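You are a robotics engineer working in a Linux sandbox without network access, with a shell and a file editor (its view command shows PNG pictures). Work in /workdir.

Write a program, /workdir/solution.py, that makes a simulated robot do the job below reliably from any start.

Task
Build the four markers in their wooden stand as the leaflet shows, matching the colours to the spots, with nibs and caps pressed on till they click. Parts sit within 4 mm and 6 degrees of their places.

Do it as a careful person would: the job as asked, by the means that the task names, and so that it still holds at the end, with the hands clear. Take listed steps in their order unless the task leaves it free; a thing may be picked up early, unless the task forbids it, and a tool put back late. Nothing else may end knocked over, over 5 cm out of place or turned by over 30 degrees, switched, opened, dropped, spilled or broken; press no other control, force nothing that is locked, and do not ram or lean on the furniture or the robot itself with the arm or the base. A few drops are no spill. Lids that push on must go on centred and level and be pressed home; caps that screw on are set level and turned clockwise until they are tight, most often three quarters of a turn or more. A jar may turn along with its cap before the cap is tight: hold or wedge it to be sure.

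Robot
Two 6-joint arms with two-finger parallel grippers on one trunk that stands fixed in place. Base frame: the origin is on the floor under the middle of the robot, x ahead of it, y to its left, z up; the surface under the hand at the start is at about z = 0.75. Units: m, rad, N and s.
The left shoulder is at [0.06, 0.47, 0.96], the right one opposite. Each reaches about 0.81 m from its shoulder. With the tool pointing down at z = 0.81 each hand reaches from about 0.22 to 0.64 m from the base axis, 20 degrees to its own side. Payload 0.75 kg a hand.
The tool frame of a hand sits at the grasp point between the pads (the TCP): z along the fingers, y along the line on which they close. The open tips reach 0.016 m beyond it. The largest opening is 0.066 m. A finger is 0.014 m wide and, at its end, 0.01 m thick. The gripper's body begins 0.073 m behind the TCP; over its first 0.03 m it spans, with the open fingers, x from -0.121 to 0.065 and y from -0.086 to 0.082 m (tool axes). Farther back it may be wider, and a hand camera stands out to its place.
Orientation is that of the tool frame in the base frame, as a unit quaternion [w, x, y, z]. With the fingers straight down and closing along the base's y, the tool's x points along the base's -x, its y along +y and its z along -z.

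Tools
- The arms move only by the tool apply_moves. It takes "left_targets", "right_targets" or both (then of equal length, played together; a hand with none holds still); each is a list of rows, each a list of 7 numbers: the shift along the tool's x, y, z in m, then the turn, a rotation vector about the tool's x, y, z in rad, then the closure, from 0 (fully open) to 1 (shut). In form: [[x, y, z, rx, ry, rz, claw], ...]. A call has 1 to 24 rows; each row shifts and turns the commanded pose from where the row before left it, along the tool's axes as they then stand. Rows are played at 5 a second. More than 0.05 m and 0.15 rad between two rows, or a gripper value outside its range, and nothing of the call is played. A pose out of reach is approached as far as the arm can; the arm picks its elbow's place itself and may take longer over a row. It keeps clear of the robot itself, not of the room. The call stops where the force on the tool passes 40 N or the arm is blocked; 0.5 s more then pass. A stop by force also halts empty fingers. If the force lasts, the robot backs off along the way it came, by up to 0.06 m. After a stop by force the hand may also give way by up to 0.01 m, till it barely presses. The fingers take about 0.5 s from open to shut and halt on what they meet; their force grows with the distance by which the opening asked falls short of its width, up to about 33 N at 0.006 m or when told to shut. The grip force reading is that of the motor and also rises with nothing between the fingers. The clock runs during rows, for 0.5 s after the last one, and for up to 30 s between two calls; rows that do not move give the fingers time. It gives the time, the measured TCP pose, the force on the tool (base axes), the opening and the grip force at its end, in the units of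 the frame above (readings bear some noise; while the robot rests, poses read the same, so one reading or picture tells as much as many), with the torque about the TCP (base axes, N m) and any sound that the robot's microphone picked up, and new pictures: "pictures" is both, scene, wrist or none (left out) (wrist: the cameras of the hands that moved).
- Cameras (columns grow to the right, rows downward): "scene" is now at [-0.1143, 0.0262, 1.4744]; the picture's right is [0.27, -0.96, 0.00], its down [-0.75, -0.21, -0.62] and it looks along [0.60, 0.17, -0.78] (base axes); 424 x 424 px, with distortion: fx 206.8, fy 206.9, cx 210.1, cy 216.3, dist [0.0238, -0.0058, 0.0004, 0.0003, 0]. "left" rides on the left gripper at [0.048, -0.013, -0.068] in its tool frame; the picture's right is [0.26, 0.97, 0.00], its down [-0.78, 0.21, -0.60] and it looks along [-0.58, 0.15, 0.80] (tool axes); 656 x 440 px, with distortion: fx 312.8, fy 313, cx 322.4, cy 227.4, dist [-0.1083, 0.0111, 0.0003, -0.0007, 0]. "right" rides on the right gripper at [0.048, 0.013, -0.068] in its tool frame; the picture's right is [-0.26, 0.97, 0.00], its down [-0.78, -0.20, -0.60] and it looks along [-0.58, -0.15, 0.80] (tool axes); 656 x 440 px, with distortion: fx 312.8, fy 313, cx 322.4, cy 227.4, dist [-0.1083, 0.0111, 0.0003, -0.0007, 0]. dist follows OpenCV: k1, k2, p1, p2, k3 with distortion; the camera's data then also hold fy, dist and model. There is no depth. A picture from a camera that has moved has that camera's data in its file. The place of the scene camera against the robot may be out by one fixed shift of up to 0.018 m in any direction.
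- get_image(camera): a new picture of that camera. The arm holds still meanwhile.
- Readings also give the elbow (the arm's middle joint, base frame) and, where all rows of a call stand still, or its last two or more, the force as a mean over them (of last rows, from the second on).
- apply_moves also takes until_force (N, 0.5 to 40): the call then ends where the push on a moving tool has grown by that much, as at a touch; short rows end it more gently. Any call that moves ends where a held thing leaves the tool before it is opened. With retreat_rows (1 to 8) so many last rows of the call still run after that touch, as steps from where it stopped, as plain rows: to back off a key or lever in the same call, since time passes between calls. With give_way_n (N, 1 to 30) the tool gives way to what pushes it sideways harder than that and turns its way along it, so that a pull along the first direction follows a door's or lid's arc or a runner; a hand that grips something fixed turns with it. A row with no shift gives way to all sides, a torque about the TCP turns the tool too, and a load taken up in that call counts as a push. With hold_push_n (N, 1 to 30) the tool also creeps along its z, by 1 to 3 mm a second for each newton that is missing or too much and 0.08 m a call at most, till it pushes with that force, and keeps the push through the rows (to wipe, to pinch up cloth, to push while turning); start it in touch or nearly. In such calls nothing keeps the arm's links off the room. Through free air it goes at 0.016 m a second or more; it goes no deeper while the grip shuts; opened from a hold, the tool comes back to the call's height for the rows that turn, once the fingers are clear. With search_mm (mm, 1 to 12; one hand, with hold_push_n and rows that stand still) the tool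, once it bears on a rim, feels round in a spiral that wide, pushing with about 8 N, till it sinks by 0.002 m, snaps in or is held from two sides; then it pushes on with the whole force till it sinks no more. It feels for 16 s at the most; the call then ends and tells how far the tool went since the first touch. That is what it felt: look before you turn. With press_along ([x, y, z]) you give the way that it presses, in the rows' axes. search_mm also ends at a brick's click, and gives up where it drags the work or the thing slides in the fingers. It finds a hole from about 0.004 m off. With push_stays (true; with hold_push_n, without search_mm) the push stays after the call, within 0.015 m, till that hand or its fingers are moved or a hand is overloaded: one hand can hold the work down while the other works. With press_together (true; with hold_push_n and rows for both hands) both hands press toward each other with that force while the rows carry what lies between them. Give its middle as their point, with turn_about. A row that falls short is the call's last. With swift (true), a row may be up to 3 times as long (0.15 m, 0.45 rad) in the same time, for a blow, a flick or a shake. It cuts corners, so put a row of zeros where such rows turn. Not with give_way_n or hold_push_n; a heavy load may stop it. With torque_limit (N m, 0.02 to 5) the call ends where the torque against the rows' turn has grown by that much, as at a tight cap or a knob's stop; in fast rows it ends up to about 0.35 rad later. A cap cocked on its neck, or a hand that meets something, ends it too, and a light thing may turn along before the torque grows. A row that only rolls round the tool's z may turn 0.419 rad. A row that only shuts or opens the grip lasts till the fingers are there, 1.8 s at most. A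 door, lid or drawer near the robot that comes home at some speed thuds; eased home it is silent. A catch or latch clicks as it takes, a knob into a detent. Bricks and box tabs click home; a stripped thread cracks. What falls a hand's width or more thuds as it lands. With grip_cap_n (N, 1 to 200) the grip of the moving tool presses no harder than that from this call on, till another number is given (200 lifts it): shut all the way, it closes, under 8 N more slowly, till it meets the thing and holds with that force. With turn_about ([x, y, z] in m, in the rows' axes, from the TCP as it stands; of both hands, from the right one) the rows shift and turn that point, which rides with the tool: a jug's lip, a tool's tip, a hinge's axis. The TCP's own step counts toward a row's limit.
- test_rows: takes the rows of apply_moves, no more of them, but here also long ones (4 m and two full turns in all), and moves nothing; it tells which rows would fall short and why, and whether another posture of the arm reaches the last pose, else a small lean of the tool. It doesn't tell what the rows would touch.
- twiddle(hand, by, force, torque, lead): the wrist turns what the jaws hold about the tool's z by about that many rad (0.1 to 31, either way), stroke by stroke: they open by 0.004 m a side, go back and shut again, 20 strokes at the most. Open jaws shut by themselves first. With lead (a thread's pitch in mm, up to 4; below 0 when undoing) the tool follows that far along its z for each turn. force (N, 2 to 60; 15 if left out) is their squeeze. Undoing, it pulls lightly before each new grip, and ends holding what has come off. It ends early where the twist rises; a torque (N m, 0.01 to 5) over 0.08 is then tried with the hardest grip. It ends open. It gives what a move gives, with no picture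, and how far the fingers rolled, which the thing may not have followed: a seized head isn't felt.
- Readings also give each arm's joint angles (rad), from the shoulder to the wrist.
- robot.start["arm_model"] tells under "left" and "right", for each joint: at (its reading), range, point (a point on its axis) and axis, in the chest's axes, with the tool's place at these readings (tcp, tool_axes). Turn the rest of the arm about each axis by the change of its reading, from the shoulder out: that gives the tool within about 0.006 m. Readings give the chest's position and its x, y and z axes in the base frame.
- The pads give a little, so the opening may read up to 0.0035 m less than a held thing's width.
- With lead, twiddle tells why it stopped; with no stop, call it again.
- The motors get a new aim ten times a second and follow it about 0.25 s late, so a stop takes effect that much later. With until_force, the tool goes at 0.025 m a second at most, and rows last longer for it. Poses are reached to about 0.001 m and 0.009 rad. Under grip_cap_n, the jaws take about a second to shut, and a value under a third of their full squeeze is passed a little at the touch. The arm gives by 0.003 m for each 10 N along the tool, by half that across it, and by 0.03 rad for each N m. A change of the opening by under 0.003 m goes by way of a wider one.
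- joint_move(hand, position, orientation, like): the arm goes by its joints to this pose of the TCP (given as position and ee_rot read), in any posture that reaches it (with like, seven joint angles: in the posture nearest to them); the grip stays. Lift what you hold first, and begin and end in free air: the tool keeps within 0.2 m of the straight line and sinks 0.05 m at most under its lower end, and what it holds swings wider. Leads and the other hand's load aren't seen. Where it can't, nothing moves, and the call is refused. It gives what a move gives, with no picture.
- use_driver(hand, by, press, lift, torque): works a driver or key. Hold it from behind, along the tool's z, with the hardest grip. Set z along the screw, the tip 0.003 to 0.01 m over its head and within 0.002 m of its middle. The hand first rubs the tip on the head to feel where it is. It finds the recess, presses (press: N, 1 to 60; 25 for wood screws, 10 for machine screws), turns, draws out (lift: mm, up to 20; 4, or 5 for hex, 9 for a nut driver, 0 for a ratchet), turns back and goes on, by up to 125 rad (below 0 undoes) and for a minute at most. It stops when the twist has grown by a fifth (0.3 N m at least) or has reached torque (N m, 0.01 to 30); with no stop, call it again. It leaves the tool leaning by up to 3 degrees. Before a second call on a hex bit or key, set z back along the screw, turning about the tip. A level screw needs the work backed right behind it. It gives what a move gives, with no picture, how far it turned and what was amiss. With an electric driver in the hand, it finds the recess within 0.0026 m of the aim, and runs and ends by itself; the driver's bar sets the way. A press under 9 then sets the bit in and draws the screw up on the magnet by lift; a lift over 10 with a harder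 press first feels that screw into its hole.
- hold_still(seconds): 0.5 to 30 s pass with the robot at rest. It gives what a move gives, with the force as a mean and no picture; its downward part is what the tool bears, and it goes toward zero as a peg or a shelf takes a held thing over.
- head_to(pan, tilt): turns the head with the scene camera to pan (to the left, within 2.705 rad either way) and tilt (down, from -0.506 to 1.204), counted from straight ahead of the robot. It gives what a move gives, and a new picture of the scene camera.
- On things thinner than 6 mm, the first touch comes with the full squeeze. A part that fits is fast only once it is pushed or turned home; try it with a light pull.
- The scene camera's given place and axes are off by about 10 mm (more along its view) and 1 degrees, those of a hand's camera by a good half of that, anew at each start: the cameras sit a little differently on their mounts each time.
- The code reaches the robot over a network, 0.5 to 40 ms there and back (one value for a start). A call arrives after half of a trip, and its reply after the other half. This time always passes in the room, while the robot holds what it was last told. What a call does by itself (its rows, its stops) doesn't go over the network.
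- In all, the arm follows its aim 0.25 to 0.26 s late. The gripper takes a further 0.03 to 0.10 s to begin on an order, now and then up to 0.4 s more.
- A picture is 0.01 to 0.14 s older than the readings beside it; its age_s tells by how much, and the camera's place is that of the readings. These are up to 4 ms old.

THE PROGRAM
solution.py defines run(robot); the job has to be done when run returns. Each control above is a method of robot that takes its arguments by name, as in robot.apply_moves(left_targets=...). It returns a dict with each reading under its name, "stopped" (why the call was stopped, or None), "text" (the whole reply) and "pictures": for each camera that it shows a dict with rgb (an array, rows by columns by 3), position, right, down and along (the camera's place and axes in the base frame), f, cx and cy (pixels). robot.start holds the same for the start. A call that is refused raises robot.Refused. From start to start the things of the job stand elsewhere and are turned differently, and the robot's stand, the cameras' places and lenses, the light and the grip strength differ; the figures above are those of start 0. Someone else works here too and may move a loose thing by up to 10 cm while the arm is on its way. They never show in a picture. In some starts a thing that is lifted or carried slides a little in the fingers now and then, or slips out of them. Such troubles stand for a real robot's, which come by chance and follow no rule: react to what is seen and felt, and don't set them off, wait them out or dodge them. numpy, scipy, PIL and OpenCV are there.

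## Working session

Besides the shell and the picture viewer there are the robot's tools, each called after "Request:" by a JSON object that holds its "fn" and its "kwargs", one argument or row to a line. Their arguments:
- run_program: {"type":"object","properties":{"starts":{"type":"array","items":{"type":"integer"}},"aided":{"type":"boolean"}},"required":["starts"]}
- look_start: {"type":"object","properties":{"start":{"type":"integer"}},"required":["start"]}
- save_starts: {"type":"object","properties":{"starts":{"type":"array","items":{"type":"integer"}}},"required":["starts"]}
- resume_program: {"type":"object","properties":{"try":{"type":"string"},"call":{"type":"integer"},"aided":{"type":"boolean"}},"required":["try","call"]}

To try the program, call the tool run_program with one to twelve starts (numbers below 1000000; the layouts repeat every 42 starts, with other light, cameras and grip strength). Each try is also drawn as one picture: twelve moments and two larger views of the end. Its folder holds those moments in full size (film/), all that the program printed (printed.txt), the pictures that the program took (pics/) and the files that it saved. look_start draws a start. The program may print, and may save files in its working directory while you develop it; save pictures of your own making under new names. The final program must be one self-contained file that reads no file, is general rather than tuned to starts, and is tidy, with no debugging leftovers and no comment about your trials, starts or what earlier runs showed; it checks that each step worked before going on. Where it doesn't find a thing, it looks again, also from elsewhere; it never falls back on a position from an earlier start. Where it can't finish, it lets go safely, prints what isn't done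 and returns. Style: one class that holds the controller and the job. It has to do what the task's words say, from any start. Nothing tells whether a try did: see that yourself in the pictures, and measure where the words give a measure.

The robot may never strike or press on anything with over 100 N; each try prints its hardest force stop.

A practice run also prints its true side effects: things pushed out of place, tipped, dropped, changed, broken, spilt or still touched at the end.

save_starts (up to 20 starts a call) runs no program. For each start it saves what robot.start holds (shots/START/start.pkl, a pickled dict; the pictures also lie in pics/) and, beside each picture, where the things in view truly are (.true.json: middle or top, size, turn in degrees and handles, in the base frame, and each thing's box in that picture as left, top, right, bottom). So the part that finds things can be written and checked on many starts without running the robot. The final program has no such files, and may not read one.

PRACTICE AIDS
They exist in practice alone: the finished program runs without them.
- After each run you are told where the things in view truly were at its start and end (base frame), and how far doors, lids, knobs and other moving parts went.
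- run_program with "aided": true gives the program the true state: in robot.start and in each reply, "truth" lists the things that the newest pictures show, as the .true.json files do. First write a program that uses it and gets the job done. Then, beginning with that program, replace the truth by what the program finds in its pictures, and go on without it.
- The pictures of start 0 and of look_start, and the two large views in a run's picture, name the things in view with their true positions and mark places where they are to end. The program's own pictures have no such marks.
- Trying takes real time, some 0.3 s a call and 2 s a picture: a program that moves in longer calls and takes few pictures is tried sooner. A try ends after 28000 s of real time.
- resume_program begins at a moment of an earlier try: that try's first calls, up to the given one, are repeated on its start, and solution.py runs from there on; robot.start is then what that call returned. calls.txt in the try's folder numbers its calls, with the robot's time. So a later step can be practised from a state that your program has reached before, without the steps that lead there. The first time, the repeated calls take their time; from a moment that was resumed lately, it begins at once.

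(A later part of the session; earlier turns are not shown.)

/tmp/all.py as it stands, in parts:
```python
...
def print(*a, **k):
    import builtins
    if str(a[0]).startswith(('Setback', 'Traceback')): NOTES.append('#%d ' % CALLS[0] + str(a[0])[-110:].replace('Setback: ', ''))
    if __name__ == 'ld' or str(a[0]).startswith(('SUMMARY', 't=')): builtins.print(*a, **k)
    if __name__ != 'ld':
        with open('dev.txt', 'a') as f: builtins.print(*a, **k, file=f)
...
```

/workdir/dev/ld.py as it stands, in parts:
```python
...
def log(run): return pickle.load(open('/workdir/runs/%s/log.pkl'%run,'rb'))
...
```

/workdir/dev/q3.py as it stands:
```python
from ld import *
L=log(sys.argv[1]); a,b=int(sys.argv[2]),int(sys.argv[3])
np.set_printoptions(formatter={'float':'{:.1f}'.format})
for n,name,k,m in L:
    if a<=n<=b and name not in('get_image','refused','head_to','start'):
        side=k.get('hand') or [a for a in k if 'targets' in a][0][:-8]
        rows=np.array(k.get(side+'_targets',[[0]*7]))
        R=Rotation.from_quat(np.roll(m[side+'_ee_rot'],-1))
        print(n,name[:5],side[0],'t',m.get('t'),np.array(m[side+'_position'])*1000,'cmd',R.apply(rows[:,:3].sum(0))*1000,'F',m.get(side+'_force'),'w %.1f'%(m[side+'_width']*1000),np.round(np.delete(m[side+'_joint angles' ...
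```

```bash
cd /workdir; cat runs/019_start0/dev.txt 2>/dev/null | head -230 | cut -c1-200 || ls runs/019_start0
```

```text
 #7 look r jump[0.0 0.0 0.0] miss []  
 #13 look l jump[3.1 7.4 3.7] miss ['nib']  
 #16 look l jump[-2.6 -2.9 1.1] miss []  stan e[-1.1 1.4 -0.0] z0 t0
 #21 look r jump[-0.1 0.6 1.0] miss []  stan e[-0.7 1.8 -0.0] z0 t0
 #27 look l jump[-0.9 0.8 -0.8] miss []  stan e[-1.6 2.0 -0.0] z0 t0
 #30 look l jump[0.3 -0.3 0.6] miss []  stan e[-1.5 2.0 -0.0] z0 t0
 #34 look r jump[-1.5 0.1 -1.0] miss []  stan e[-0.1 2.1 -0.1] z0 t0
 #38 look r jump[2.0 1.1 0.9] miss []  stan e[0.5 2.6 -0.2] z0 t0
 #42 look r jump[0.2 -0.1 0.7] miss []  stan e[0.3 2.3 -0.2] z0 t0
 #48 look l jump[0.7 0.3 -0.8] miss []  stan e[0.4 1.9 -0.1] z0 t0
 #53 look l jump[-0.3 -0.6 0.0] miss []  stan e[0.2 2.1 -0.1] z0 t0
 #57 look l jump[-0.2 0.3 0.7] miss []  stan e[-0.1 2.4 -0.1] z0 t0
SURVEYED t=79
MOVE #57 pubarr left tilt 60 h 64 drop 0 hole 1 merit 1.05 t=79
 #61 look l jump[-0.2 -0.6 0.5] miss [] pubarr e[-2.1 2.2 -0.8] z-19 t90 sh0.81 stan e[-0.7 2.6 -0.1] z0 t0
 #63 look l jump[-0.0 -0.0 0.1] miss [] pubarr e[-2.1 2.2 -0.9] z-19 t90 sh0.81 stan e[-0.8 2.7 -0.1] z0 t0
 #67 look l jump[-0.2 -0.1 -0.3] miss [] pubarr e[-1.9 3.3 -1.0] z26 t90 sh0.83 stan e[-0.9 2.7 -0.1] z0 t0
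 #75 look l jump[0.1 -0.3 -1.0] miss [] pubarr e[-0.8 2.1 0.1] z57 t1 sh0.66 stan e[-0.6 2.7 -0.1] z0 t0
 #76 look r jump[0.1 0.8 0.3] miss [] pubarr e[-1.0 2.3 0.8] z56 t1 sh0.75 stan e[-0.6 2.7 -0.1] z0 t0
 #78 look l jump[0.1 -0.2 -0.2] miss [] pubarr e[-0.3 2.9 0.5] z48 t0 sh0.67 stan e[-0.5 2.8 -0.1] z0 t0
 #79 look r jump[-0.3 -0.3 -0.6] miss [] pubarr e[-0.4 2.0 0.3] z48 t0 sh0.7 stan e[-0.5 2.8 -0.1] z0 t0
 #81 look r jump[0.8 -0.3 0.6] miss [] pubarr e[-1.2 2.7 -0.2] z38 t1 sh0.71 stan e[-0.5 2.7 -0.1] z0 t0
 #84 look r jump[-0.1 0.1 -0.0] miss [] pubarr e[-0.6 2.4 0.5] z38 t0 sh0.74 stan e[-0.5 2.7 -0.1] z0 t0
  LOWER #84 est miss [0.6 -1.0]
 #91 look r jump[0.1 0.1 0.6] miss [] pubarr e[-1.5 1.5 0.1] z8 t0 sh0.7 stan e[-0.8 2.5 -0.1] z0 t0
MOVE #91 blbarr left tilt 60 h 52 drop 0 hole 3 merit 0.99 t=129
 #99 look l jump[-0.2 -0.3 0.4] miss [] blbarr e[-1.0 3.2 -0.6] z-19 t90 sh0.78 stan e[-0.8 2.6 -0.1] z0 t0
 #101 look l jump[0.1 0.1 0.1] miss [] blbarr e[-0.9 3.2 -0.5] z-19 t90 sh0.77 stan e[-0.7 2.5 -0.1] z0 t0
 #105 look l jump[0.1 -0.2 0.2] miss [] blbarr e[-1.5 2.8 0.2] z26 t90 sh0.77 stan e[-0.7 2.6 -0.1] z0 t0
 #112 look l jump[-0.3 0.2 -1.3] miss [] blbarr e[-0.4 2.7 1.2] z115 t1 sh0.66 stan e[-0.5 2.7 -0.1] z0 t0
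 #113 look r jump[-0.0 0.4 1.3] miss [] blbarr e[-0.8 2.8 0.0] z116 t1 sh0.78 stan e[-0.6 2.6 -0.1] z0 t0
 #115 look l jump[0.8 -0.9 1.0] miss [] blbarr e[-1.4 2.2 0.0] z50 t0 sh0.66 stan e[-0.5 2.7 -0.1] z0 t0
 #116 look r jump[-0.1 -0.1 -0.2] miss [] blbarr e[-0.5 2.3 0.9] z49 t0 sh0.84 stan e[-0.5 2.6 -0.1] z0 t0
 #118 look r jump[-0.2 -0.1 -0.3] miss [] blbarr e[-1.5 1.8 0.3] z38 t0 sh0.81 stan e[-0.5 2.5 -0.1] z0 t0
 #121 look r jump[0.0 0.2 1.1] miss [] blbarr e[-0.5 2.1 1.0] z39 t0 sh0.84 stan e[-0.5 2.5 -0.1] z0 t0
 #124 look r jump[-0.2 -0.3 -0.6] miss [] blbarr e[-0.3 1.9 0.4] z40 t0 sh0.82 stan e[-0.5 2.4 -0.1] z0 t0
  LOWER #124 est miss [0.4 0.5]
 #131 look r jump[0.5 -0.1 0.9] miss [] blbarr e[-1.7 2.1 0.1] z8 t0 sh0.77 stan e[-1.7 2.1 -0.1] z0 t0
MOVE #131 orbarr left tilt 60 h 52 drop 16 hole 0 merit 0.75 t=189
 #140 look l jump[0.3 -0.1 0.8] miss [] orbarr e[-1.5 2.3 -0.3] z-19 t90 sh0.81 stan e[-1.8 2.1 -0.1] z0 t0
 #142 look l jump[0.0 0.2 0.1] miss [] orbarr e[-1.5 2.3 -0.2] z-19 t90 sh0.78 stan e[-1.8 2.1 -0.1] z0 t0
 #146 look l jump[-0.2 -0.1 -0.2] miss [] orbarr e[-1.4 2.5 0.6] z27 t90 sh0.77 stan e[-1.9 2.0 -0.1] z0 t0
Setback: it found no way there; nothing moved
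REGROUP #148
MOVE #150 orbarr left tilt 60 h 53 drop 16 hole 0 merit 1.25 t=223
 #157 look l jump[-0.9 -0.3 -0.8] miss [] orbarr e[-1.3 2.8 0.2] z116 t1 sh0.69 stan e[-1.9 2.0 -0.1] z0 t0
 #158 look r jump[-1.4 0.5 -1.2] miss [] orbarr e[-1.2 2.5 0.8] z115 t1 sh0.76 stan e[-1.9 2.1 -0.1] z0 t0
 #160 look l jump[0.2 0.4 -0.2] miss [] orbarr e[-0.9 2.9 0.3] z49 t0 sh0.6 stan e[-1.8 2.4 -0.1] z0 t0
 #161 look r jump[0.5 0.1 0.7] miss [] orbarr e[-1.0 3.0 0.2] z49 t0 sh0.81 stan e[-1.8 2.4 -0.1] z0 t0
 #163 look r jump[-0.2 -0.0 -0.4] miss [] orbarr e[-0.8 2.7 0.2] z39 t1 sh0.77 stan e[-1.7 2.4 -0.1] z0 t0
  LOWER #163 est miss [-0.8 0.5]
 #169 look r jump[0.0 0.2 -0.1] miss [] orbarr e[-1.5 2.4 0.0] z8 t0 sh0.83 stan e[-1.6 2.4 -0.1] z0 t0
MOVE #169 grbarr left tilt 60 h 75 drop 0 hole 2 merit 1.09 t=248
 #178 look l jump[0.3 -0.2 0.4] miss [] grbarr e[-1.4 3.0 -0.2] z-19 t90 sh0.78 stan e[-1.6 2.3 -0.1] z0 t0
 #180 look l jump[-0.0 -0.1 -0.1] miss [] grbarr e[-1.4 3.1 -0.2] z-19 t90 sh0.75 stan e[-1.6 2.3 -0.1] z0 t0
 #184 look l jump[0.1 -0.1 0.0] miss [] grbarr e[-1.2 2.5 0.1] z28 t91 sh0.76 stan e[-1.6 2.3 -0.1] z0 t0
 #193 look l jump[-0.2 0.1 -0.4] miss [] grbarr e[-0.6 2.2 0.7] z116 t1 sh0.6 stan e[-1.6 2.3 -0.1] z0 t0
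 #194 look r jump[-0.5 0.3 -0.4] miss [] grbarr e[-1.0 2.5 0.2] z116 t1 sh0.59 stan e[-1.6 2.4 -0.1] z0 t0
 #196 look l jump[-0.0 -0.5 -0.1] miss ['orbarr', 'pubarr'] grbarr e[-1.6 2.5 -0.2] z49 t0 sh0.6 stan e[-1.5 2.6 -0.1] z0 t0
 #197 look r jump[-0.0 0.0 -0.2] miss [] grbarr e[-0.8 2.6 0.7] z48 t0 sh0.58 stan e[-1.5 2.5 -0.1] z0 t0
 #199 look r jump[0.0 0.0 0.3] miss [] grbarr e[-1.3 2.9 -0.3] z41 t0 sh0.64 stan e[-1.5 2.5 -0.1] z0 t0
  LOWER #199 est miss [-0.2 -0.1]
 #206 look r jump[-0.1 -0.1 -0.4] miss [] grbarr e[-0.9 2.1 0.2] z8 t0 sh0.68 stan e[-1.4 2.4 -0.1] z0 t0
MOVE #206 grcart left tilt 25 h 87 drop 18 hole 2 merit 1.75 t=302
 #214 look l jump[0.0 -0.2 -0.5] miss [] grcart e[-0.8 3.0 0.1] z5 t0 sh0.83 stan e[-1.6 2.7 -0.1] z0 t0
 #216 look l jump[0.0 0.3 0.1] miss [] grcart e[-0.8 3.1 0.1] z5 t0 sh0.84 stan e[-1.8 2.9 -0.1] z0 t0
 #220 look l jump[-0.4 -0.5 -0.3] miss [] grcart e[-0.2 3.1 0.5] z34 t0 sh0.64 stan e[-1.8 2.9 -0.1] z0 t0
 #227 look l jump[0.6 0.5 0.4] miss [] grcart e[-0.5 2.1 0.4] z118 t2 sh0.51 stan e[-1.8 2.9 -0.1] z0 t0
 #228 look r jump[1.4 -0.0 1.5] miss [] grcart e[-1.1 2.3 0.5] z118 t2 sh0.86 stan e[-1.8 2.8 -0.1] z0 t0
 #230 look l jump[-0.7 -0.2 -0.5] miss [] grcart e[-2.0 3.1 1.4] z106 t1 sh0.53 stan e[-1.7 2.9 -0.1] z0 t0
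 #231 look r jump[-0.4 -0.4 -0.9] miss [] grcart e[-0.9 3.0 1.1] z106 t1 sh0.87 stan e[-1.8 2.9 -0.1] z0 t0
 #233 look r jump[-0.1 0.0 -0.3] miss [] grcart e[-1.5 2.4 0.5] z101 t1 sh0.89 stan e[-1.8 2.8 -0.1] z0 t0
  LOWER #233 est miss [-0.4 -1.1]
 #243 look r jump[0.1 0.2 0.5] miss [] grcart e[-2.1 1.8 0.1] z16 t0 shNone stan e[-1.6 2.7 -0.1] z0 t0
MOVE #243 orcart left tilt 45 h 87 drop 18 hole 0 merit 1.49 t=356
 #248 look l jump[-0.3 -0.2 -0.5] miss ['nib'] orcart e[-0.8 3.0 0.2] z5 t0 sh0.88 stan e[-1.6 2.6 -0.1] z0 t0
 #250 look l jump[-0.1 -0.2 0.1] miss [] orcart e[-0.8 3.1 0.2] z5 t0 sh0.82 stan e[-1.6 2.7 -0.1] z0 t0
 #254 look l jump[0.4 0.0 0.6] miss [] orcart e[-0.9 2.7 -0.1] z35 t0 sh0.8 stan e[-1.6 2.7 -0.1] z0 t0
 #259 look l jump[-0.0 0.0 0.0] miss [] orcart e[-0.9 2.4 0.5] z133 t1 sh0.77 stan e[-1.6 2.7 -0.1] z0 t0
 #260 look r jump[0.1 -0.4 -0.7] miss [] orcart e[-0.7 2.4 0.5] z133 t1 sh0.89 stan e[-1.6 2.7 -0.1] z0 t0
 #262 look l jump[0.0 0.0 -0.0] miss [] orcart e[-1.7 2.2 -0.7] z111 t1 sh0.74 stan e[-1.6 2.7 -0.1] z0 t0
 #263 look r jump[-0.1 -0.0 -0.3] miss [] orcart e[-1.0 2.2 0.8] z110 t1 sh0.9 stan e[-1.7 2.7 -0.1] z0 t0
 #265 look r jump[0.2 0.0 0.4] miss [] orcart e[-1.1 2.9 0.1] z100 t0 sh0.89 stan e[-1.7 2.7 -0.1] z0 t0
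  LOWER #265 est miss [-1.1 -0.2]
 #275 look r jump[0.0 -0.1 -0.3] miss [] orcart e[-1.1 2.8 -0.0] z16 t0 sh0.74 stan e[-2.4 3.2 -0.1] z0 t0
MOVE #275 pucart right tilt 55 h 87 drop 18 hole 1 merit 1.28 t=397
 #280 look r jump[-0.6 1.0 -0.9] miss [] pucart e[-0.2 3.2 0.3] z5 t0 sh0.84 stan e[-1.9 3.3 -0.1] z0 t0
 #282 look r jump[-0.3 0.0 -0.3] miss [] pucart e[-0.1 3.2 0.3] z5 t0 sh0.84 stan e[-1.8 3.4 -0.1] z0 t0
 #286 look r jump[0.3 -0.1 0.0] miss [] pucart e[-0.5 3.4 0.3] z35 t0 sh0.78 stan e[-1.8 3.3 -0.1] z0 t0
 #294 look r jump[-0.0 -0.0 0.0] miss [] pucart e[-2.8 2.5 0.7] z128 t1 sh0.71 stan e[-1.8 3.3 -0.1] z0 t0
 #295 look l jump[-0.2 -0.1 0.1] miss [] pucart e[-2.4 3.6 1.2] z128 t1 sh0.86 stan e[-1.8 2.9 -0.1] z0 t0
 #297 look r jump[-0.1 0.1 0.1] miss [] pucart e[-2.9 3.0 1.4] z109 t0 sh0.7 stan e[-1.8 2.9 -0.1] z0 t0
 #298 look l jump[-0.3 0.4 -0.5] miss [] pucart e[-2.7 3.5 0.8] z110 t0 sh0.83 stan e[-1.8 2.9 -0.1] z0 t0
 #300 look l jump[0.3 0.4 0.2] miss [] pucart e[-2.1 3.0 0.5] z99 t0 sh0.82 stan e[-1.8 3.0 -0.1] z0 t0
  LOWER #300 est miss [-0.2 -0.7]
Setback: the purple cartridge did not go in
REGROUP #304
MOVE #307 pucart right tilt 56 h 86 drop 18 hole 1 merit 1.37 t=447
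 #314 look r jump[-0.1 0.0 0.1] miss [] pucart e[-2.9 3.5 0.8] z135 t1 sh0.72 stan e[-1.8 2.9 -0.1] z0 t0
 #315 look l jump[0.2 0.6 0.2] miss [] pucart e[-2.6 3.8 1.2] z135 t1 sh0.86 stan e[-1.8 2.9 -0.1] z0 t0
 #317 look r jump[-0.0 0.1 0.1] miss [] pucart e[-1.8 2.2 -0.6] z107 t0 sh0.72 stan e[-1.8 2.8 -0.1] z0 t0
 #318 look l jump[0.1 -0.3 0.2] miss [] pucart e[-1.6 3.1 1.0] z106 t0 sh0.82 stan e[-1.8 2.8 -0.1] z0 t0
 #320 look l jump[-0.1 0.5 -0.5] miss [] pucart e[-3.2 3.7 1.0] z99 t0 sh0.82 stan e[-1.8 2.8 -0.1] z0 t0
  LOWER #320 est miss [-1.1 0.4]
 #330 look l jump[-0.0 -0.5 0.6] miss [] pucart e[-0.1 3.0 -0.0] z16 t0 sh0.72 stan e[-1.6 2.9 -0.1] z0 t0
MOVE #330 blcart right tilt 55 h 87 drop 18 hole 3 merit 1.27 t=476
 #339 look r jump[0.0 0.7 -0.3] miss [] blcart e[-0.7 2.9 0.3] z5 t0 sh0.86 stan e[-1.6 2.9 -0.1] z0 t0
 #341 look r jump[0.4 -0.2 1.2] miss [] blcart e[-0.7 2.9 0.3] z5 t0 sh0.84 stan e[-1.7 2.8 -0.1] z0 t0
 #345 look r jump[-0.3 0.2 -0.5] miss [] blcart e[-1.9 2.9 -0.4] z37 t0 sh0.76 stan e[-1.7 2.8 -0.1] z0 t0
 #353 look r jump[-0.0 -0.0 0.0] miss [] blcart e[-5.0 1.3 -0.5] z130 t0 sh0.75 stan e[-1.7 2.8 -0.1] z0 t0
 #354 look l jump[-0.2 0.0 -0.6] miss [] blcart e[-3.9 2.7 1.5] z130 t0 sh0.89 stan e[-1.8 2.7 -0.1] z0 t0
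 #356 look r jump[0.1 -0.1 -0.1] miss [] blcart e[-3.0 1.9 -0.1] z103 t0 sh0.74 stan e[-1.8 2.7 -0.1] z0 t0
 #357 look l jump[-0.1 -0.0 -0.2] miss [] blcart e[-2.5 2.5 0.2] z103 t0 sh0.84 stan e[-1.8 2.6 -0.1] z0 t0
 #359 look l jump[0.1 -0.0 0.2] miss [] blcart e[-3.3 2.9 -0.2] z96 t0 sh0.8 stan e[-1.8 2.7 -0.1] z0 t0
 #362 look l jump[-0.1 0.0 -0.2] miss [] blcart e[-2.0 3.0 1.0] z104 t1 sh0.84 stan e[-1.9 2.7 -0.1] z0 t0
 #365 look l jump[0.1 -0.2 0.2] miss [] blcart e[-2.5 2.7 0.7] z102 t1 sh0.84 stan e[-1.9 2.7 -0.1] z0 t0
  LOWER #365 est miss [1.6 0.4]
 #375 look l jump[0.1 -0.1 0.3] miss [] blcart e[-1.9 2.1 0.2] z16 t0 sh0.71 stan e[-1.9 3.3 -0.1] z0 t0
MOVE #375 nib right tilt 45 h 26 drop 0 hole 1 merit 0.67 t=540
 #384 look r jump[-0.1 -0.1 -0.7] miss [] nib e[-0.7 2.7 0.6] z20 t0 sh0.75 stan e[-1.9 3.4 -0.1] z0 t0
 #386 look r jump[-0.6 0.8 -0.2] miss [] nib e[-0.7 2.7 0.6] z20 t0 sh0.67 stan e[-1.9 3.3 -0.1] z0 t0
 #390 look r jump[-0.2 0.1 -0.1] miss [] nib e[-0.9 3.1 0.3] z45 t0 sh0.62 stan e[-2.0 3.4 -0.1] z0 t0
 #398 look r jump[0.3 -0.1 0.3] miss [] nib e[-2.3 2.7 0.6] z129 t1 sh0.66 stan e[-2.0 3.2 -0.1] z0 t0
 #399 look l jump[-0.4 0.0 -0.4] miss [] nib e[-1.9 2.7 0.4] z129 t1 sh0.68 stan e[-2.0 3.0 -0.1] z0 t0
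 #401 look r jump[-0.1 -0.0 -0.3] miss [] nib e[-2.2 2.5 0.5] z122 t1 sh0.66 stan e[-2.0 2.9 -0.1] z0 t0
 #402 look l jump[0.4 0.4 -0.1] miss [] nib e[-2.0 2.6 0.4] z122 t1 sh0.71 stan e[-2.0 2.8 -0.1] z0 t0
 #404 look l jump[0.1 -0.1 0.6] miss ['orbarr'] nib e[-2.0 2.4 0.6] z114 t0 sh0.57 stan e[-2.0 2.8 -0.1] z0 t0
  LOWER #404 est miss [-0.6 1.4]
   #407 None ['heard: snap']
 #411 look l jump[-0.3 0.3 -0.6] miss ['orbarr'] nib e[-1.3 3.1 0.1] z88 t0 sh0.77 stan e[-1.6 3.1 -0.1] z0 t0
MOVE #411 nib right tilt 55 h 26 drop 0 hole 0 merit 0.63 t=594
 #419 look r jump[-0.7 0.5 -0.5] miss ['grbarr'] nib e[-1.0 2.6 0.6] z20 t0 sh0.72 stan e[-1.8 3.1 -0.1] z0 t0
 #421 look r jump[-0.5 -0.2 -1.1] miss [] nib e[-1.0 2.6 0.6] z20 t0 sh0.66 stan e[-1.8 3.2 -0.1] z0 t0
 #425 look r jump[0.7 -0.2 0.1] miss [] nib e[-0.8 2.6 0.9] z45 t0 sh0.65 stan e[-1.8 3.2 -0.1] z0 t0
 #432 look r jump[-0.0 -0.0 -0.0] miss [] nib e[-2.3 2.9 0.8] z164 t0 sh0.65 stan e[-1.8 3.2 -0.1] z0 t0
 #433 look l jump[-0.2 0.1 0.4] miss [] nib e[-2.4 3.1 0.6] z164 t0 sh0.65 stan e[-1.8 3.0 -0.1] z0 t0
 #435 look r jump[0.6 -0.3 -0.3] miss [] nib e[-1.3 2.6 0.3] z121 t0 sh0.65 stan e[-1.8 3.0 -0.1] z0 t0
 #436 look l jump[0.3 0.5 -0.4] miss [] nib e[-1.2 2.7 0.2] z121 t0 sh0.59 stan e[-1.8 2.9 -0.1] z0 t0
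 #438 look l jump[-0.0 -0.0 -0.1] miss [] nib e[-1.2 1.9 -0.3] z114 t1 sh0.61 stan e[-1.8 2.9 -0.1] z0 t0
  LOWER #438 est miss [1.4 -0.3]
   #443 None ['heard: snap']
 #447 look l jump[-0.2 0.1 -0.1] miss ['orbarr'] nib e[-1.3 2.8 0.3] z88 t0 sh0.77 stan e[-1.7 3.3 -0.1] z0 t0
MOVE #447 nib right tilt 45 h 26 drop 0 hole 3 merit 0.55 t=648
 #455 look r jump[0.0 -0.1 -0.4] miss [] nib e[-1.2 2.6 0.5] z20 t0 sh0.78 stan e[-1.8 3.3 -0.1] z0 t0
 #457 look r jump[-0.8 0.3 -0.7] miss [] nib e[-1.1 2.6 0.5] z20 t0 sh0.71 stan e[-1.8 3.3 -0.1] z0 t0
 #461 look r jump[-0.2 0.3 -0.2] miss [] nib e[-0.6 1.4 0.6] z43 t3 sh0.68 stan e[-1.7 3.3 -0.1] z0 t0
 #470 look r jump[0.1 0.2 1.0] miss [] nib e[-3.6 1.2 0.5] z166 t1 sh0.65 stan e[-1.7 3.2 -0.1] z0 t0
 #471 look l jump[0.1 0.2 0.2] miss [] nib e[-2.9 1.6 0.7] z166 t1 sh0.64 stan e[-1.8 3.0 -0.1] z0 t0
 #473 look r jump[0.7 -0.1 -0.4] miss [] nib e[-1.6 1.6 0.0] z122 t1 sh0.66 stan e[-1.8 2.9 -0.1] z0 t0
 #474 look l jump[-0.4 -0.5 0.1] miss [] nib e[-1.4 1.7 0.1] z122 t1 sh0.6 stan e[-1.8 2.7 -0.1] z0 t0
 #476 look l jump[0.0 0.3 -0.1] miss [] nib e[-2.2 2.0 0.7] z119 t0 sh0.7 stan e[-1.8 2.7 -0.1] z0 t0
 #479 look l jump[0.0 -0.2 0.2] miss [] nib e[-1.0 1.6 0.5] z115 t0 sh0.59 stan e[-1.8 2.6 -0.1] z0 t0
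 #482 look l jump[-0.1 0.1 -0.1] miss [] nib e[-1.8 2.2 1.3] z115 t0 sh0.69 stan e[-1.8 2.6 -0.1] z0 t0
  LOWER #482 est miss [2.0 -0.6]
   #492 None ['heard: snap']
 #496 look l jump[0.1 0.0 0.0] miss [] nib e[-1.6 1.9 0.1] z88 t0 sh0.75 stan e[-1.8 2.6 -0.1] z0 t0
MOVE #496 nib right tilt 55 h 26 drop 0 hole 2 merit 0.59 t=726
 #505 look r jump[-0.8 0.5 -0.1] miss [] nib e[-1.3 2.2 0.5] z20 t0 sh0.78 stan e[-1.8 2.7 -0.1] z0 t0
 #507 look r jump[0.4 0.4 0.2] miss [] nib e[-1.4 2.2 0.5] z20 t0 sh0.75 stan e[-1.8 2.7 -0.1] z0 t0
 #511 look r jump[0.5 -0.6 -0.7] miss ['grbarr'] nib e[-1.3 1.7 0.6] z45 t0 sh0.7 stan e[-1.7 2.7 -0.1] z0 t0
 #519 look r jump[0.9 -0.6 0.2] miss [] nib e[-2.2 1.7 -0.4] z164 t1 sh0.7 stan e[-1.7 2.7 -0.1] z0 t0
 #520 look l jump[0.2 0.1 -0.1] miss ['orbarr'] nib e[-1.9 1.8 0.6] z163 t1 sh0.59 stan e[-1.7 2.6 -0.1] z0 t0
 #522 look r jump[-0.2 0.5 0.6] miss [] nib e[-1.4 1.6 -0.1] z122 t1 sh0.7 stan e[-1.8 2.5 -0.1] z0 t0
 #523 look l jump[-0.1 -0.0 0.0] miss [] nib e[-0.4 1.6 1.9] z120 t1 sh0.55 stan e[-1.8 2.5 -0.1] z0 t0
 #525 look l jump[-0.0 -0.1 -0.0] miss [] nib e[-1.3 1.5 0.7] z110 t2 sh0.62 stan e[-1.8 2.5 -0.1] z0 t0
  LOWER #525 est miss [-0.7 -0.8]
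   #530 None ['heard: snap']
 #534 look l jump[-0.2 0.4 -0.7] miss ['orbarr', 'grbarr'] nib e[-1.2 2.6 0.2] z88 t0 sh0.67 stan e[-1.8 2.4 -0.1] z0 t0
MOVE #534 blcap left tilt 25 h 28 drop 0 hole 3 merit 1.96 t=782
 #542 look l jump[0.1 0.6 -0.8] miss [] blcap ? sh0.82 stan e[-1.9 2.6 -0.1] z0 t0
 #544 look l jump[0.5 0.1 -0.2] miss [] blcap ? sh0.83 stan e[-1.9 2.6 -0.1] z0 t0
 #548 look l jump[-0.2 -0.1 -0.2] miss [] blcap ? sh0.64 stan e[-1.9 2.6 -0.1] z0 t0
 #554 look l jump[-0.2 -0.1 -0.4] miss [] blcap ? sh0.64 stan e[-1.9 2.6 -0.1] z0 t0
 #555 look r jump[1.3 -0.4 0.3] miss [] blcap ? sh0.84 stan e[-2.1 2.8 -0.1] z0 t0
 #557 look l jump[-0.1 -0.0 -0.0] miss [] blcap ? sh0.66 stan e[-2.1 2.7 -0.1] z0 t0
 #558 look r jump[-0.0 -0.1 -0.0] miss [] blcap ? sh0.87 stan e[-2.2 2.8 -0.1] z0 t0
 #560 look r jump[0.0 -0.0 0.7] miss [] blcap ? sh0.87 stan e[-2.2 2.9 -0.1] z0 t0
  LOWER #560 est miss [0.4 -0.2]
   #564 None ['heard: snap']
 #568 look r jump[0.1 0.1 0.2] miss [] blcap ? sh0.85 stan e[-2.1 2.8 -0.1] z0 t0
MOVE #568 grcap left tilt 25 h 28 drop 0 hole 2 merit 1.93 t=827
 #574 look l jump[0.6 0.3 0.1] miss [] grcap e[-1.4 2.0 0.6] z20 t0 sh0.85 stan e[-2.1 2.8 -0.1] z0 t0
 #576 look l jump[-0.6 0.0 -0.9] miss [] grcap e[-1.4 2.1 0.6] z20 t0 sh0.83 stan e[-2.1 2.9 -0.0] z0 t0
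 #580 look l jump[0.3 0.1 0.1] miss [] grcap e[-2.0 2.5 0.8] z46 t1 sh0.71 stan e[-2.1 2.9 -0.0] z0 t0
 #586 look l jump[-0.4 0.6 -0.5] miss [] grcap e[-2.7 3.1 0.3] z174 t1 sh0.63 stan e[-2.4 2.4 -0.0] z0 t0
 #587 look r jump[-0.2 -0.4 0.1] miss [] grcap e[-2.5 2.0 0.1] z174 t1 sh0.61 stan e[-2.4 2.5 -0.0] z0 t0
 #589 look l jump[-0.2 -0.7 0.5] miss [] grcap e[-2.8 2.6 0.6] z156 t0 sh0.63 stan e[-2.4 2.4 -0.0] z0 t0
 #590 look r jump[-0.1 0.0 -0.0] miss [] grcap e[-1.7 2.4 0.3] z156 t0 sh0.56 stan e[-2.4 2.4 -0.0] z0 t0
 #592 look r jump[0.0 -0.3 -0.1] miss [] grcap e[-2.5 1.4 0.6] z145 t1 sh0.59 stan e[-2.4 2.4 -0.0] z0 t0
 #595 look r jump[-0.1 -0.2 -0.5] miss [] grcap e[-2.8 2.5 0.5] z145 t0 sh0.62 stan e[-2.4 2.5 -0.0] z0 t0
  LOWER #595 est miss [1.0 -0.4]
   #599 None ['heard: snap']
 #603 look r jump[0.4 -0.1 0.7] miss [] grcap e[-2.3 2.0 -0.2] z114 t0 sh0.84 stan e[-3.0 2.6 -0.0] z0 t0
MOVE #603 pucap left tilt 35 h 28 drop 0 hole 1 merit 1.74 t=874
 #609 look l jump[0.5 0.5 -0.5] miss [] pucap e[-1.3 2.1 0.7] z20 t0 sh0.81 stan e[-3.0 2.6 -0.0] z0 t0
 #611 look l jump[0.1 -0.4 0.5] miss [] pucap e[-1.3 2.1 0.7] z20 t0 sh0.77 stan e[-3.0 2.6 -0.0] z0 t0
 #615 look l jump[0.1 0.4 -0.9] miss [] pucap e[-1.4 1.9 0.2] z49 t1 sh0.57 stan e[-3.0 2.6 -0.0] z0 t0
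 #621 look l jump[-0.1 -0.4 0.3] miss [] pucap e[-1.8 3.2 -0.3] z175 t1 sh0.55 stan e[-2.6 2.7 -0.0] z0 t0
 #622 look r jump[-0.2 -0.3 -0.5] miss [] pucap e[-1.8 2.3 -0.2] z175 t1 sh0.8 stan e[-2.5 2.7 -0.0] z0 t0
 #624 look l jump[-0.2 -0.0 -0.1] miss ['orbarr'] pucap e[-2.1 3.1 -0.0] z155 t1 sh0.54 stan e[-2.4 2.7 -0.0] z0 t0
 #625 look r jump[0.8 -0.5 0.4] miss [] pucap e[-2.2 3.1 -0.1] z155 t1 sh0.86 stan e[-2.4 2.7 -0.0] z0 t0
 #627 look r jump[-0.4 -0.4 -0.8] miss [] pucap e[-2.7 2.6 0.4] z145 t1 sh0.81 stan e[-2.4 2.7 -0.0] z0 t0
  LOWER #627 est miss [0.4 -0.3]
   #631 None ['heard: snap']
 #635 look r jump[-0.0 -0.0 -0.3] miss [] pucap e[-1.4 2.5 -0.1] z114 t0 sh0.82 stan e[-1.9 2.4 -0.0] z0 t0
MOVE #635 orcap right tilt 55 h 28 drop 0 hole 0 merit 1.19 t=918
 #640 look r jump[-0.8 2.5 0.0] miss [] orcap e[-0.9 2.0 1.0] z20 t0 sh0.87 stan e[-1.9 2.4 -0.0] z0 t0
 #642 look r jump[-0.2 0.5 -0.2] miss [] orcap e[-0.9 2.0 1.0] z20 t0 sh0.81 stan e[-1.9 2.3 -0.0] z0 t0
 #646 look r jump[-0.4 0.1 -0.8] miss [] orcap e[-1.1 1.5 1.2] z44 t1 sh0.82 stan e[-1.9 2.4 -0.0] z0 t0
 #653 look r jump[-0.0 0.0 -0.0] miss [] orcap e[-3.6 4.0 2.3] z173 t0 sh0.78 stan e[-1.9 2.4 -0.0] z0 t0
 #654 look l jump[0.1 0.3 -0.2] miss ['orbarr', 'pubarr'] orcap e[-3.8 3.8 1.4] z173 t0 sh0.79 stan e[-1.9 2.3 -0.0] z0 t0
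 #656 look r jump[1.7 -1.1 0.4] miss [] orcap e[-1.8 2.3 0.4] z154 t1 sh0.78 stan e[-2.0 2.3 -0.0] z0 t0
 #657 look l jump[0.1 -0.2 0.2] miss ['orbarr', 'pubarr'] orcap e[-1.7 2.4 0.3] z154 t1 sh0.73 stan e[-2.0 2.3 -0.0] z0 t0
 #659 look l jump[-0.2 0.1 -0.3] miss ['orbarr'] orcap e[-1.5 2.3 0.5] z146 t0 sh0.68 stan e[-2.0 2.3 -0.0] z0 t0
  LOWER #659 est miss [0.2 0.4]
   #664 None ['heard: snap']
 #668 look l jump[-0.1 0.3 -0.6] miss ['orbarr'] orcap e[-1.7 1.8 -0.1] z114 t0 sh0.76 stan e[-2.0 2.1 -0.0] z0 t0
SUMMARY ['#148 it found no way there; nothing moved', '#304 the purple cartridge did not go in']
t=968 calls=672 cpu=195
```

```bash
cd /workdir; for r in "403 409" "437 445" "524 532" "559 566" "594 601" "626 633" "658 666" "299 306"; do python dev/q3.py 019_start0 $r; echo; done
```

```text
403 apply r t 582.5 [480.7 117.1 888.7] cmd [-1.5 -3.9 -44.4] F [2.7, 3.2, 3.9] w 19.3 [0.95, 1.0, 0.7, 0.0, 0.66, 0.09] 5  
405 apply r t 585.6 [481.8 114.2 873.7] cmd [0.1 -0.7 -11.9] F [4.0, 4.7, 4.1] w 19.3 [0.95, 1.01, 0.74, -0.02, 0.61, 0.11] 6  
406 apply r t 587.5 [483.9 118.0 870.2] cmd [1.6 3.2 -3.0] F [4.8, 5.8, 4.1] w 19.3 [0.95, 1.02, 0.74, -0.01, 0.58, 0.1] 7  
407 apply r t 589.7 [482.6 113.5 863.5] cmd [-3.3 -4.7 -13.8] F [-4.7, -9.3, 4.4] w 19.2 [0.95, 1.02, 0.76, -0.02, 0.58, 0.12] 8 snap 
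408 apply r t 590.8 [481.7 113.1 856.5] cmd [0.0 0.0 -0.0] F [-12.6, -17.7, 1.1] w 30.1 [0.95, 1.02, 0.76, -0.02, 0.6, 0.12] 2  
409 apply r t 593.4 [479.5 113.3 924.2] cmd [2.9 3.2 104.7] F [5.2, 7.5, -4.8] w 30.1 [0.95, 0.96, 0.65, -0.0, 0.77, 0.1] 10  

437 apply r t 634.1 [528.3 82.4 888.8] cmd [1.2 0.8 -2.8] F [-14.2, -17.3, 2.0] w 19.2 [0.85, 0.92, 0.95, 0.17, 0.32, -0.11] 6  
439 apply r t 636.9 [526.5 81.6 877.0] cmd [-1.3 -1.6 -15.5] F [-0.5, -3.3, 4.3] w 19.2 [0.85, 0.93, 0.98, 0.2, 0.28, -0.14] 6  
440 apply r t 638.5 [527.7 83.2 866.8] cmd [0.7 0.6 -9.1] F [-1.4, 0.3, 4.0] w 19.2 [0.85, 0.95, 0.98, 0.22, 0.26, -0.18] 5  
441 apply r t 639.8 [526.8 81.3 864.4] cmd [0.2 0.1 -3.6] F [-7.8, -7.6, 5.7] w 19.2 [0.85, 0.96, 0.98, 0.23, 0.26, -0.18] 4  
442 apply r t 641.4 [525.8 84.2 864.3] cmd [0.1 0.1 -2.7] F [-4.3, -4.7, 5.9] w 19.2 [0.85, 0.96, 0.98, 0.24, 0.25, -0.18] 5  
443 apply r t 642.9 [528.4 83.2 862.0] cmd [-0.8 -0.9 -5.5] F [-1.1, -2.6, 5.4] w 19.2 [0.85, 0.96, 0.98, 0.24, 0.23, -0.19] 5 snap 
444 apply r t 644.0 [527.0 82.7 860.1] cmd [0.0 -0.0 -0.0] F [2.5, 0.7, 2.3] w 30.3 [0.86, 0.96, 0.98, 0.23, 0.23, -0.18] 2  
445 apply r t 646.8 [526.3 83.4 922.9] cmd [3.7 5.0 106.9] F [2.3, 1.3, -7.4] w 30.3 [0.86, 0.87, 0.95, 0.15, 0.36, -0.09] 11  

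524 apply r t 767.8 [437.8 147.3 886.9] cmd [1.1 1.9 -4.1] F [-10.5, -18.9, 1.9] w 18.8 [1.04, 0.94, 0.91, -0.25, 0.38, 0.39] 5  
526 apply r t 770.4 [439.4 148.2 879.0] cmd [-0.5 -1.9 -14.6] F [1.8, 3.9, 4.6] w 18.8 [1.04, 0.95, 0.92, -0.29, 0.34, 0.43] 6  
527 apply r t 772.1 [440.8 148.4 868.5] cmd [-0.0 -0.1 -10.9] F [2.7, 4.0, 4.7] w 18.8 [1.04, 0.97, 0.93, -0.3, 0.32, 0.44] 6  
528 apply r t 773.5 [439.8 148.9 865.5] cmd [0.0 0.0 -3.9] F [1.9, 4.7, 5.3] w 18.8 [1.04, 0.97, 0.93, -0.31, 0.31, 0.45] 4  
529 apply r t 775.0 [440.3 149.2 865.3] cmd [-0.0 0.0 -2.9] F [-5.3, -11.8, 7.1] w 18.8 [1.04, 0.97, 0.93, -0.31, 0.3, 0.45] 5  
530 apply r t 776.5 [441.4 149.1 863.6] cmd [0.0 0.0 -3.0] F [1.4, 3.1, 7.1] w 18.8 [1.04, 0.98, 0.94, -0.34, 0.29, 0.48] 5 snap 
531 apply r t 777.7 [440.4 148.8 859.8] cmd [0.0 0.0 0.0] F [1.4, -0.5, 3.2] w 29.8 [1.04, 0.98, 0.94, -0.34, 0.29, 0.48] 2  
532 apply r t 780.4 [438.7 150.8 923.4] cmd [3.7 6.8 105.7] F [-0.3, -0.9, -8.1] w 29.8 [1.05, 0.89, 0.89, -0.24, 0.42, 0.37] 11  

559 apply l t 815.4 [393.3 184.2 927.1] cmd [-0.4 0.3 -8.4] F [2.8, -1.3, 6.8] w 18.4 [0.66, 0.11, 1.97, 0.2, 0.63, -0.29] 4  
561 apply l t 818.0 [391.7 182.6 914.6] cmd [0.1 0.7 -11.7] F [2.5, -1.7, 6.2] w 18.4 [0.66, 0.13, 1.99, 0.21, 0.59, -0.3] 5  
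562 apply l t 819.7 [393.1 184.8 903.0] cmd [1.9 2.5 -12.1] F [2.2, -1.0, 6.4] w 18.4 [0.66, 0.15, 2.01, 0.21, 0.55, -0.3] 6  
563 apply l t 821.1 [394.4 185.4 895.9] cmd [0.0 0.2 -5.4] F [1.5, -3.4, 5.9] w 18.4 [0.66, 0.16, 2.02, 0.21, 0.54, -0.31] 4  
564 apply l t 822.4 [394.7 185.3 894.3] cmd [0.1 0.1 -4.0] F [2.0, -1.6, 8.0] w 18.4 [0.66, 0.16, 2.02, 0.22, 0.52, -0.31] 4 snap 
565 apply l t 823.5 [393.4 186.7 893.3] cmd [-0.0 0.0 -0.0] F [-0.1, -1.3, 3.8] w 30.0 [0.66, 0.17, 2.02, 0.22, 0.52, -0.31] 2  
566 apply l t 825.7 [394.1 185.7 935.6] cmd [3.7 -3.4 64.4] F [0.6, 0.2, -8.0] w 30.0 [0.65, 0.09, 1.96, 0.18, 0.67, -0.28] 8  

594 apply l t 862.6 [437.2 152.0 925.3] cmd [-2.8 3.7 -28.4] F [1.9, -2.1, 5.9] w 18.7 [0.7, 0.26, 1.76, -0.01, 0.66, 0.16] 4  
596 apply l t 865.3 [437.3 153.2 912.0] cmd [-0.4 0.3 -11.6] F [1.6, -2.3, 5.7] w 18.7 [0.7, 0.28, 1.78, -0.01, 0.63, 0.16] 5  
597 apply l t 867.1 [436.7 152.4 900.8] cmd [-1.6 -1.8 -12.0] F [2.8, -0.9, 5.6] w 18.7 [0.7, 0.3, 1.79, -0.02, 0.6, 0.16] 6  
598 apply l t 868.4 [435.3 152.2 895.1] cmd [0.0 0.1 -5.3] F [-0.5, 1.9, 2.8] w 18.7 [0.7, 0.3, 1.8, -0.02, 0.59, 0.17] 4  
599 apply l t 870.0 [436.9 152.2 893.4] cmd [1.8 2.2 -4.0] F [-1.4, 0.5, 6.4] w 18.7 [0.7, 0.31, 1.8, -0.01, 0.58, 0.16] 5 snap 
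600 apply l t 871.1 [437.0 153.2 892.1] cmd [-0.0 0.0 -0.0] F [-1.7, -0.4, 4.4] w 29.9 [0.7, 0.31, 1.8, -0.02, 0.58, 0.17] 2  
601 apply l t 873.3 [435.3 153.7 935.9] cmd [3.3 -4.9 69.0] F [0.3, 0.2, -8.5] w 29.9 [0.7, 0.25, 1.73, -0.0, 0.72, 0.15] 8  

626 apply l t 905.6 [480.1 122.7 924.5] cmd [-1.7 -2.2 -8.3] F [2.7, -1.4, 6.1] w 18.5 [0.7, 0.36, 1.67, -0.07, 0.5, 0.2] 5  
628 apply l t 908.3 [480.5 123.2 911.2] cmd [-0.4 0.3 -12.0] F [3.7, -1.0, 5.4] w 18.5 [0.7, 0.38, 1.69, -0.07, 0.46, 0.22] 5  
629 apply l t 910.3 [480.2 122.4 899.6] cmd [1.5 1.9 -11.9] F [1.8, -3.9, 5.6] w 18.5 [0.7, 0.4, 1.7, -0.08, 0.43, 0.22] 7  
630 apply l t 911.6 [480.7 122.5 895.2] cmd [0.2 0.3 -5.2] F [2.4, -3.3, 4.7] w 18.5 [0.7, 0.4, 1.71, -0.07, 0.41, 0.21] 4  
631 apply l t 913.2 [480.8 122.3 893.6] cmd [-1.3 -1.6 -3.9] F [1.5, -0.5, 8.4] w 18.5 [0.7, 0.41, 1.71, -0.08, 0.4, 0.22] 5 snap 
632 apply l t 914.3 [480.4 122.5 890.8] cmd [0.0 0.0 0.0] F [0.7, -0.5, 3.7] w 29.6 [0.7, 0.41, 1.71, -0.08, 0.4, 0.22] 2  
633 apply l t 916.5 [480.2 123.0 936.2] cmd [4.5 -5.8 72.6] F [-0.9, 0.8, -8.6] w 29.6 [0.7, 0.34, 1.66, -0.06, 0.53, 0.19] 8  

658 apply r t 948.1 [527.8 84.4 924.7] cmd [-0.6 -0.2 -8.2] F [3.0, 3.5, 5.1] w 19.1 [0.85, 0.88, 0.91, 0.18, 0.4, -0.11] 4  
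660 apply r t 950.5 [527.4 83.0 911.6] cmd [0.1 -0.5 -11.8] F [3.8, 3.0, 4.4] w 19.1 [0.85, 0.89, 0.94, 0.19, 0.36, -0.13] 6  
661 apply r t 952.0 [528.0 84.1 900.4] cmd [0.1 -0.2 -11.8] F [1.8, 1.9, 5.6] w 19.1 [0.85, 0.91, 0.94, 0.2, 0.33, -0.15] 5  
662 apply r t 953.8 [527.3 83.0 893.3] cmd [0.4 -0.6 -5.8] F [3.9, 2.1, 4.4] w 19.1 [0.85, 0.91, 0.96, 0.2, 0.32, -0.14] 6  
663 apply r t 955.3 [526.7 84.6 894.5] cmd [1.0 2.4 2.4] F [-5.9, -5.2, 3.7] w 19.1 [0.85, 0.92, 0.95, 0.23, 0.32, -0.17] 5  
664 apply r t 956.9 [529.0 83.6 891.7] cmd [-1.0 -2.5 -9.5] F [4.2, 4.3, 7.4] w 19.1 [0.85, 0.92, 0.96, 0.22, 0.31, -0.16] 5 snap 
665 apply r t 957.8 [528.3 81.8 886.5] cmd [-0.0 -0.0 -0.0] F [3.4, 3.6, 5.2] w 30.1 [0.85, 0.92, 0.96, 0.22, 0.3, -0.16] 2  
666 apply r t 960.1 [529.0 83.0 933.2] cmd [2.3 4.8 86.8] F [-0.9, -0.1, -6.8] w 30.1 [0.85, 0.87, 0.91, 0.15, 0.41, -0.1] 9  

299 apply r t 432.1 [483.3 114.9 935.3] cmd [2.2 -3.8 -43.3] F [2.0, 2.9, 4.5] w 9.1 [0.87, 0.88, 0.87, 0.56, 0.52, -0.6] 7  
301 apply r t 435.0 [484.7 113.9 923.8] cmd [0.1 -0.3 -11.9] F [3.4, 1.7, 5.2] w 9.1 [0.87, 0.89, 0.9, 0.61, 0.48, -0.65] 5  
302 apply r t 437.0 [483.2 113.5 911.9] cmd [-2.9 2.0 -11.9] F [3.5, 1.6, 4.0] w 9.1 [0.87, 0.9, 0.92, 0.64, 0.46, -0.69] 7  
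303 apply r t 438.7 [482.6 114.3 899.8] cmd [0.1 -0.3 -11.8] F [1.8, 1.1, 4.4] w 9.1 [0.87, 0.92, 0.93, 0.68, 0.44, -0.73] 6  
304 apply r t 440.7 [484.2 113.0 893.1] cmd [4.0 -0.7 -7.9] F [2.8, 2.1, 5.1] w 9.1 [0.87, 0.93, 0.94, 0.73, 0.42, -0.78] 7  
305 apply l t 442.9 [339.8 180.7 980.4] cmd [0.6 -1.9 39.3] F [0.8, -0.5, -9.4] w 66.1 [0.91, -0.16, 2.19, -0.46, 0.5, 0.79] 8  
306 apply l t 443.8 [340.3 180.4 981.2] cmd [0.0 0.0 0.0] F [0.6, -1.6, -8.3] w 66.1 [0.91, -0.16, 2.19, -0.46, 0.5, 0.79] 2  
```

```bash
cd /workdir; cat > dev/q5.py <<'E'
from ld import *
L=[e for e in log(sys.argv[1]) if e[1]!='refused']
D=[]
for a,b in zip(L,L[1:]):
    if b[1]=='get_image':
        if 'left_width' not in b[3]: print(b[3].keys()); break
        s=b[2]['camera']
        D.append(np.array(b[3][s+'_joint angles'])-a[3][s+'_joint angles'])
D=np.array(D)*1000
if len(D): print(len(D),D.std(0),abs(D).max(0))
print([e[3]['text'] for e in L if e[1]=='get_image'][3])
print(set(str(e[3].get('heard')) for e in L))
E
python dev/q5.py 019_start0; python - <<'E'
import pickle,sys
sys.path.insert(0,'/workdir/dev')
from ld import *
for e in log('019_start0'):
    if e[1]!='refused' and e[3].get('heard'): print(e[0],e[3]['heard'],end='; ')
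E
```

```text
dict_keys(['stopped', 'text', 'taken', 'truth'])
taken
{'snap', 'None'}
407 snap; 443 snap; 492 snap; 530 snap; 564 snap; 599 snap; 631 snap; 664 snap; 
```

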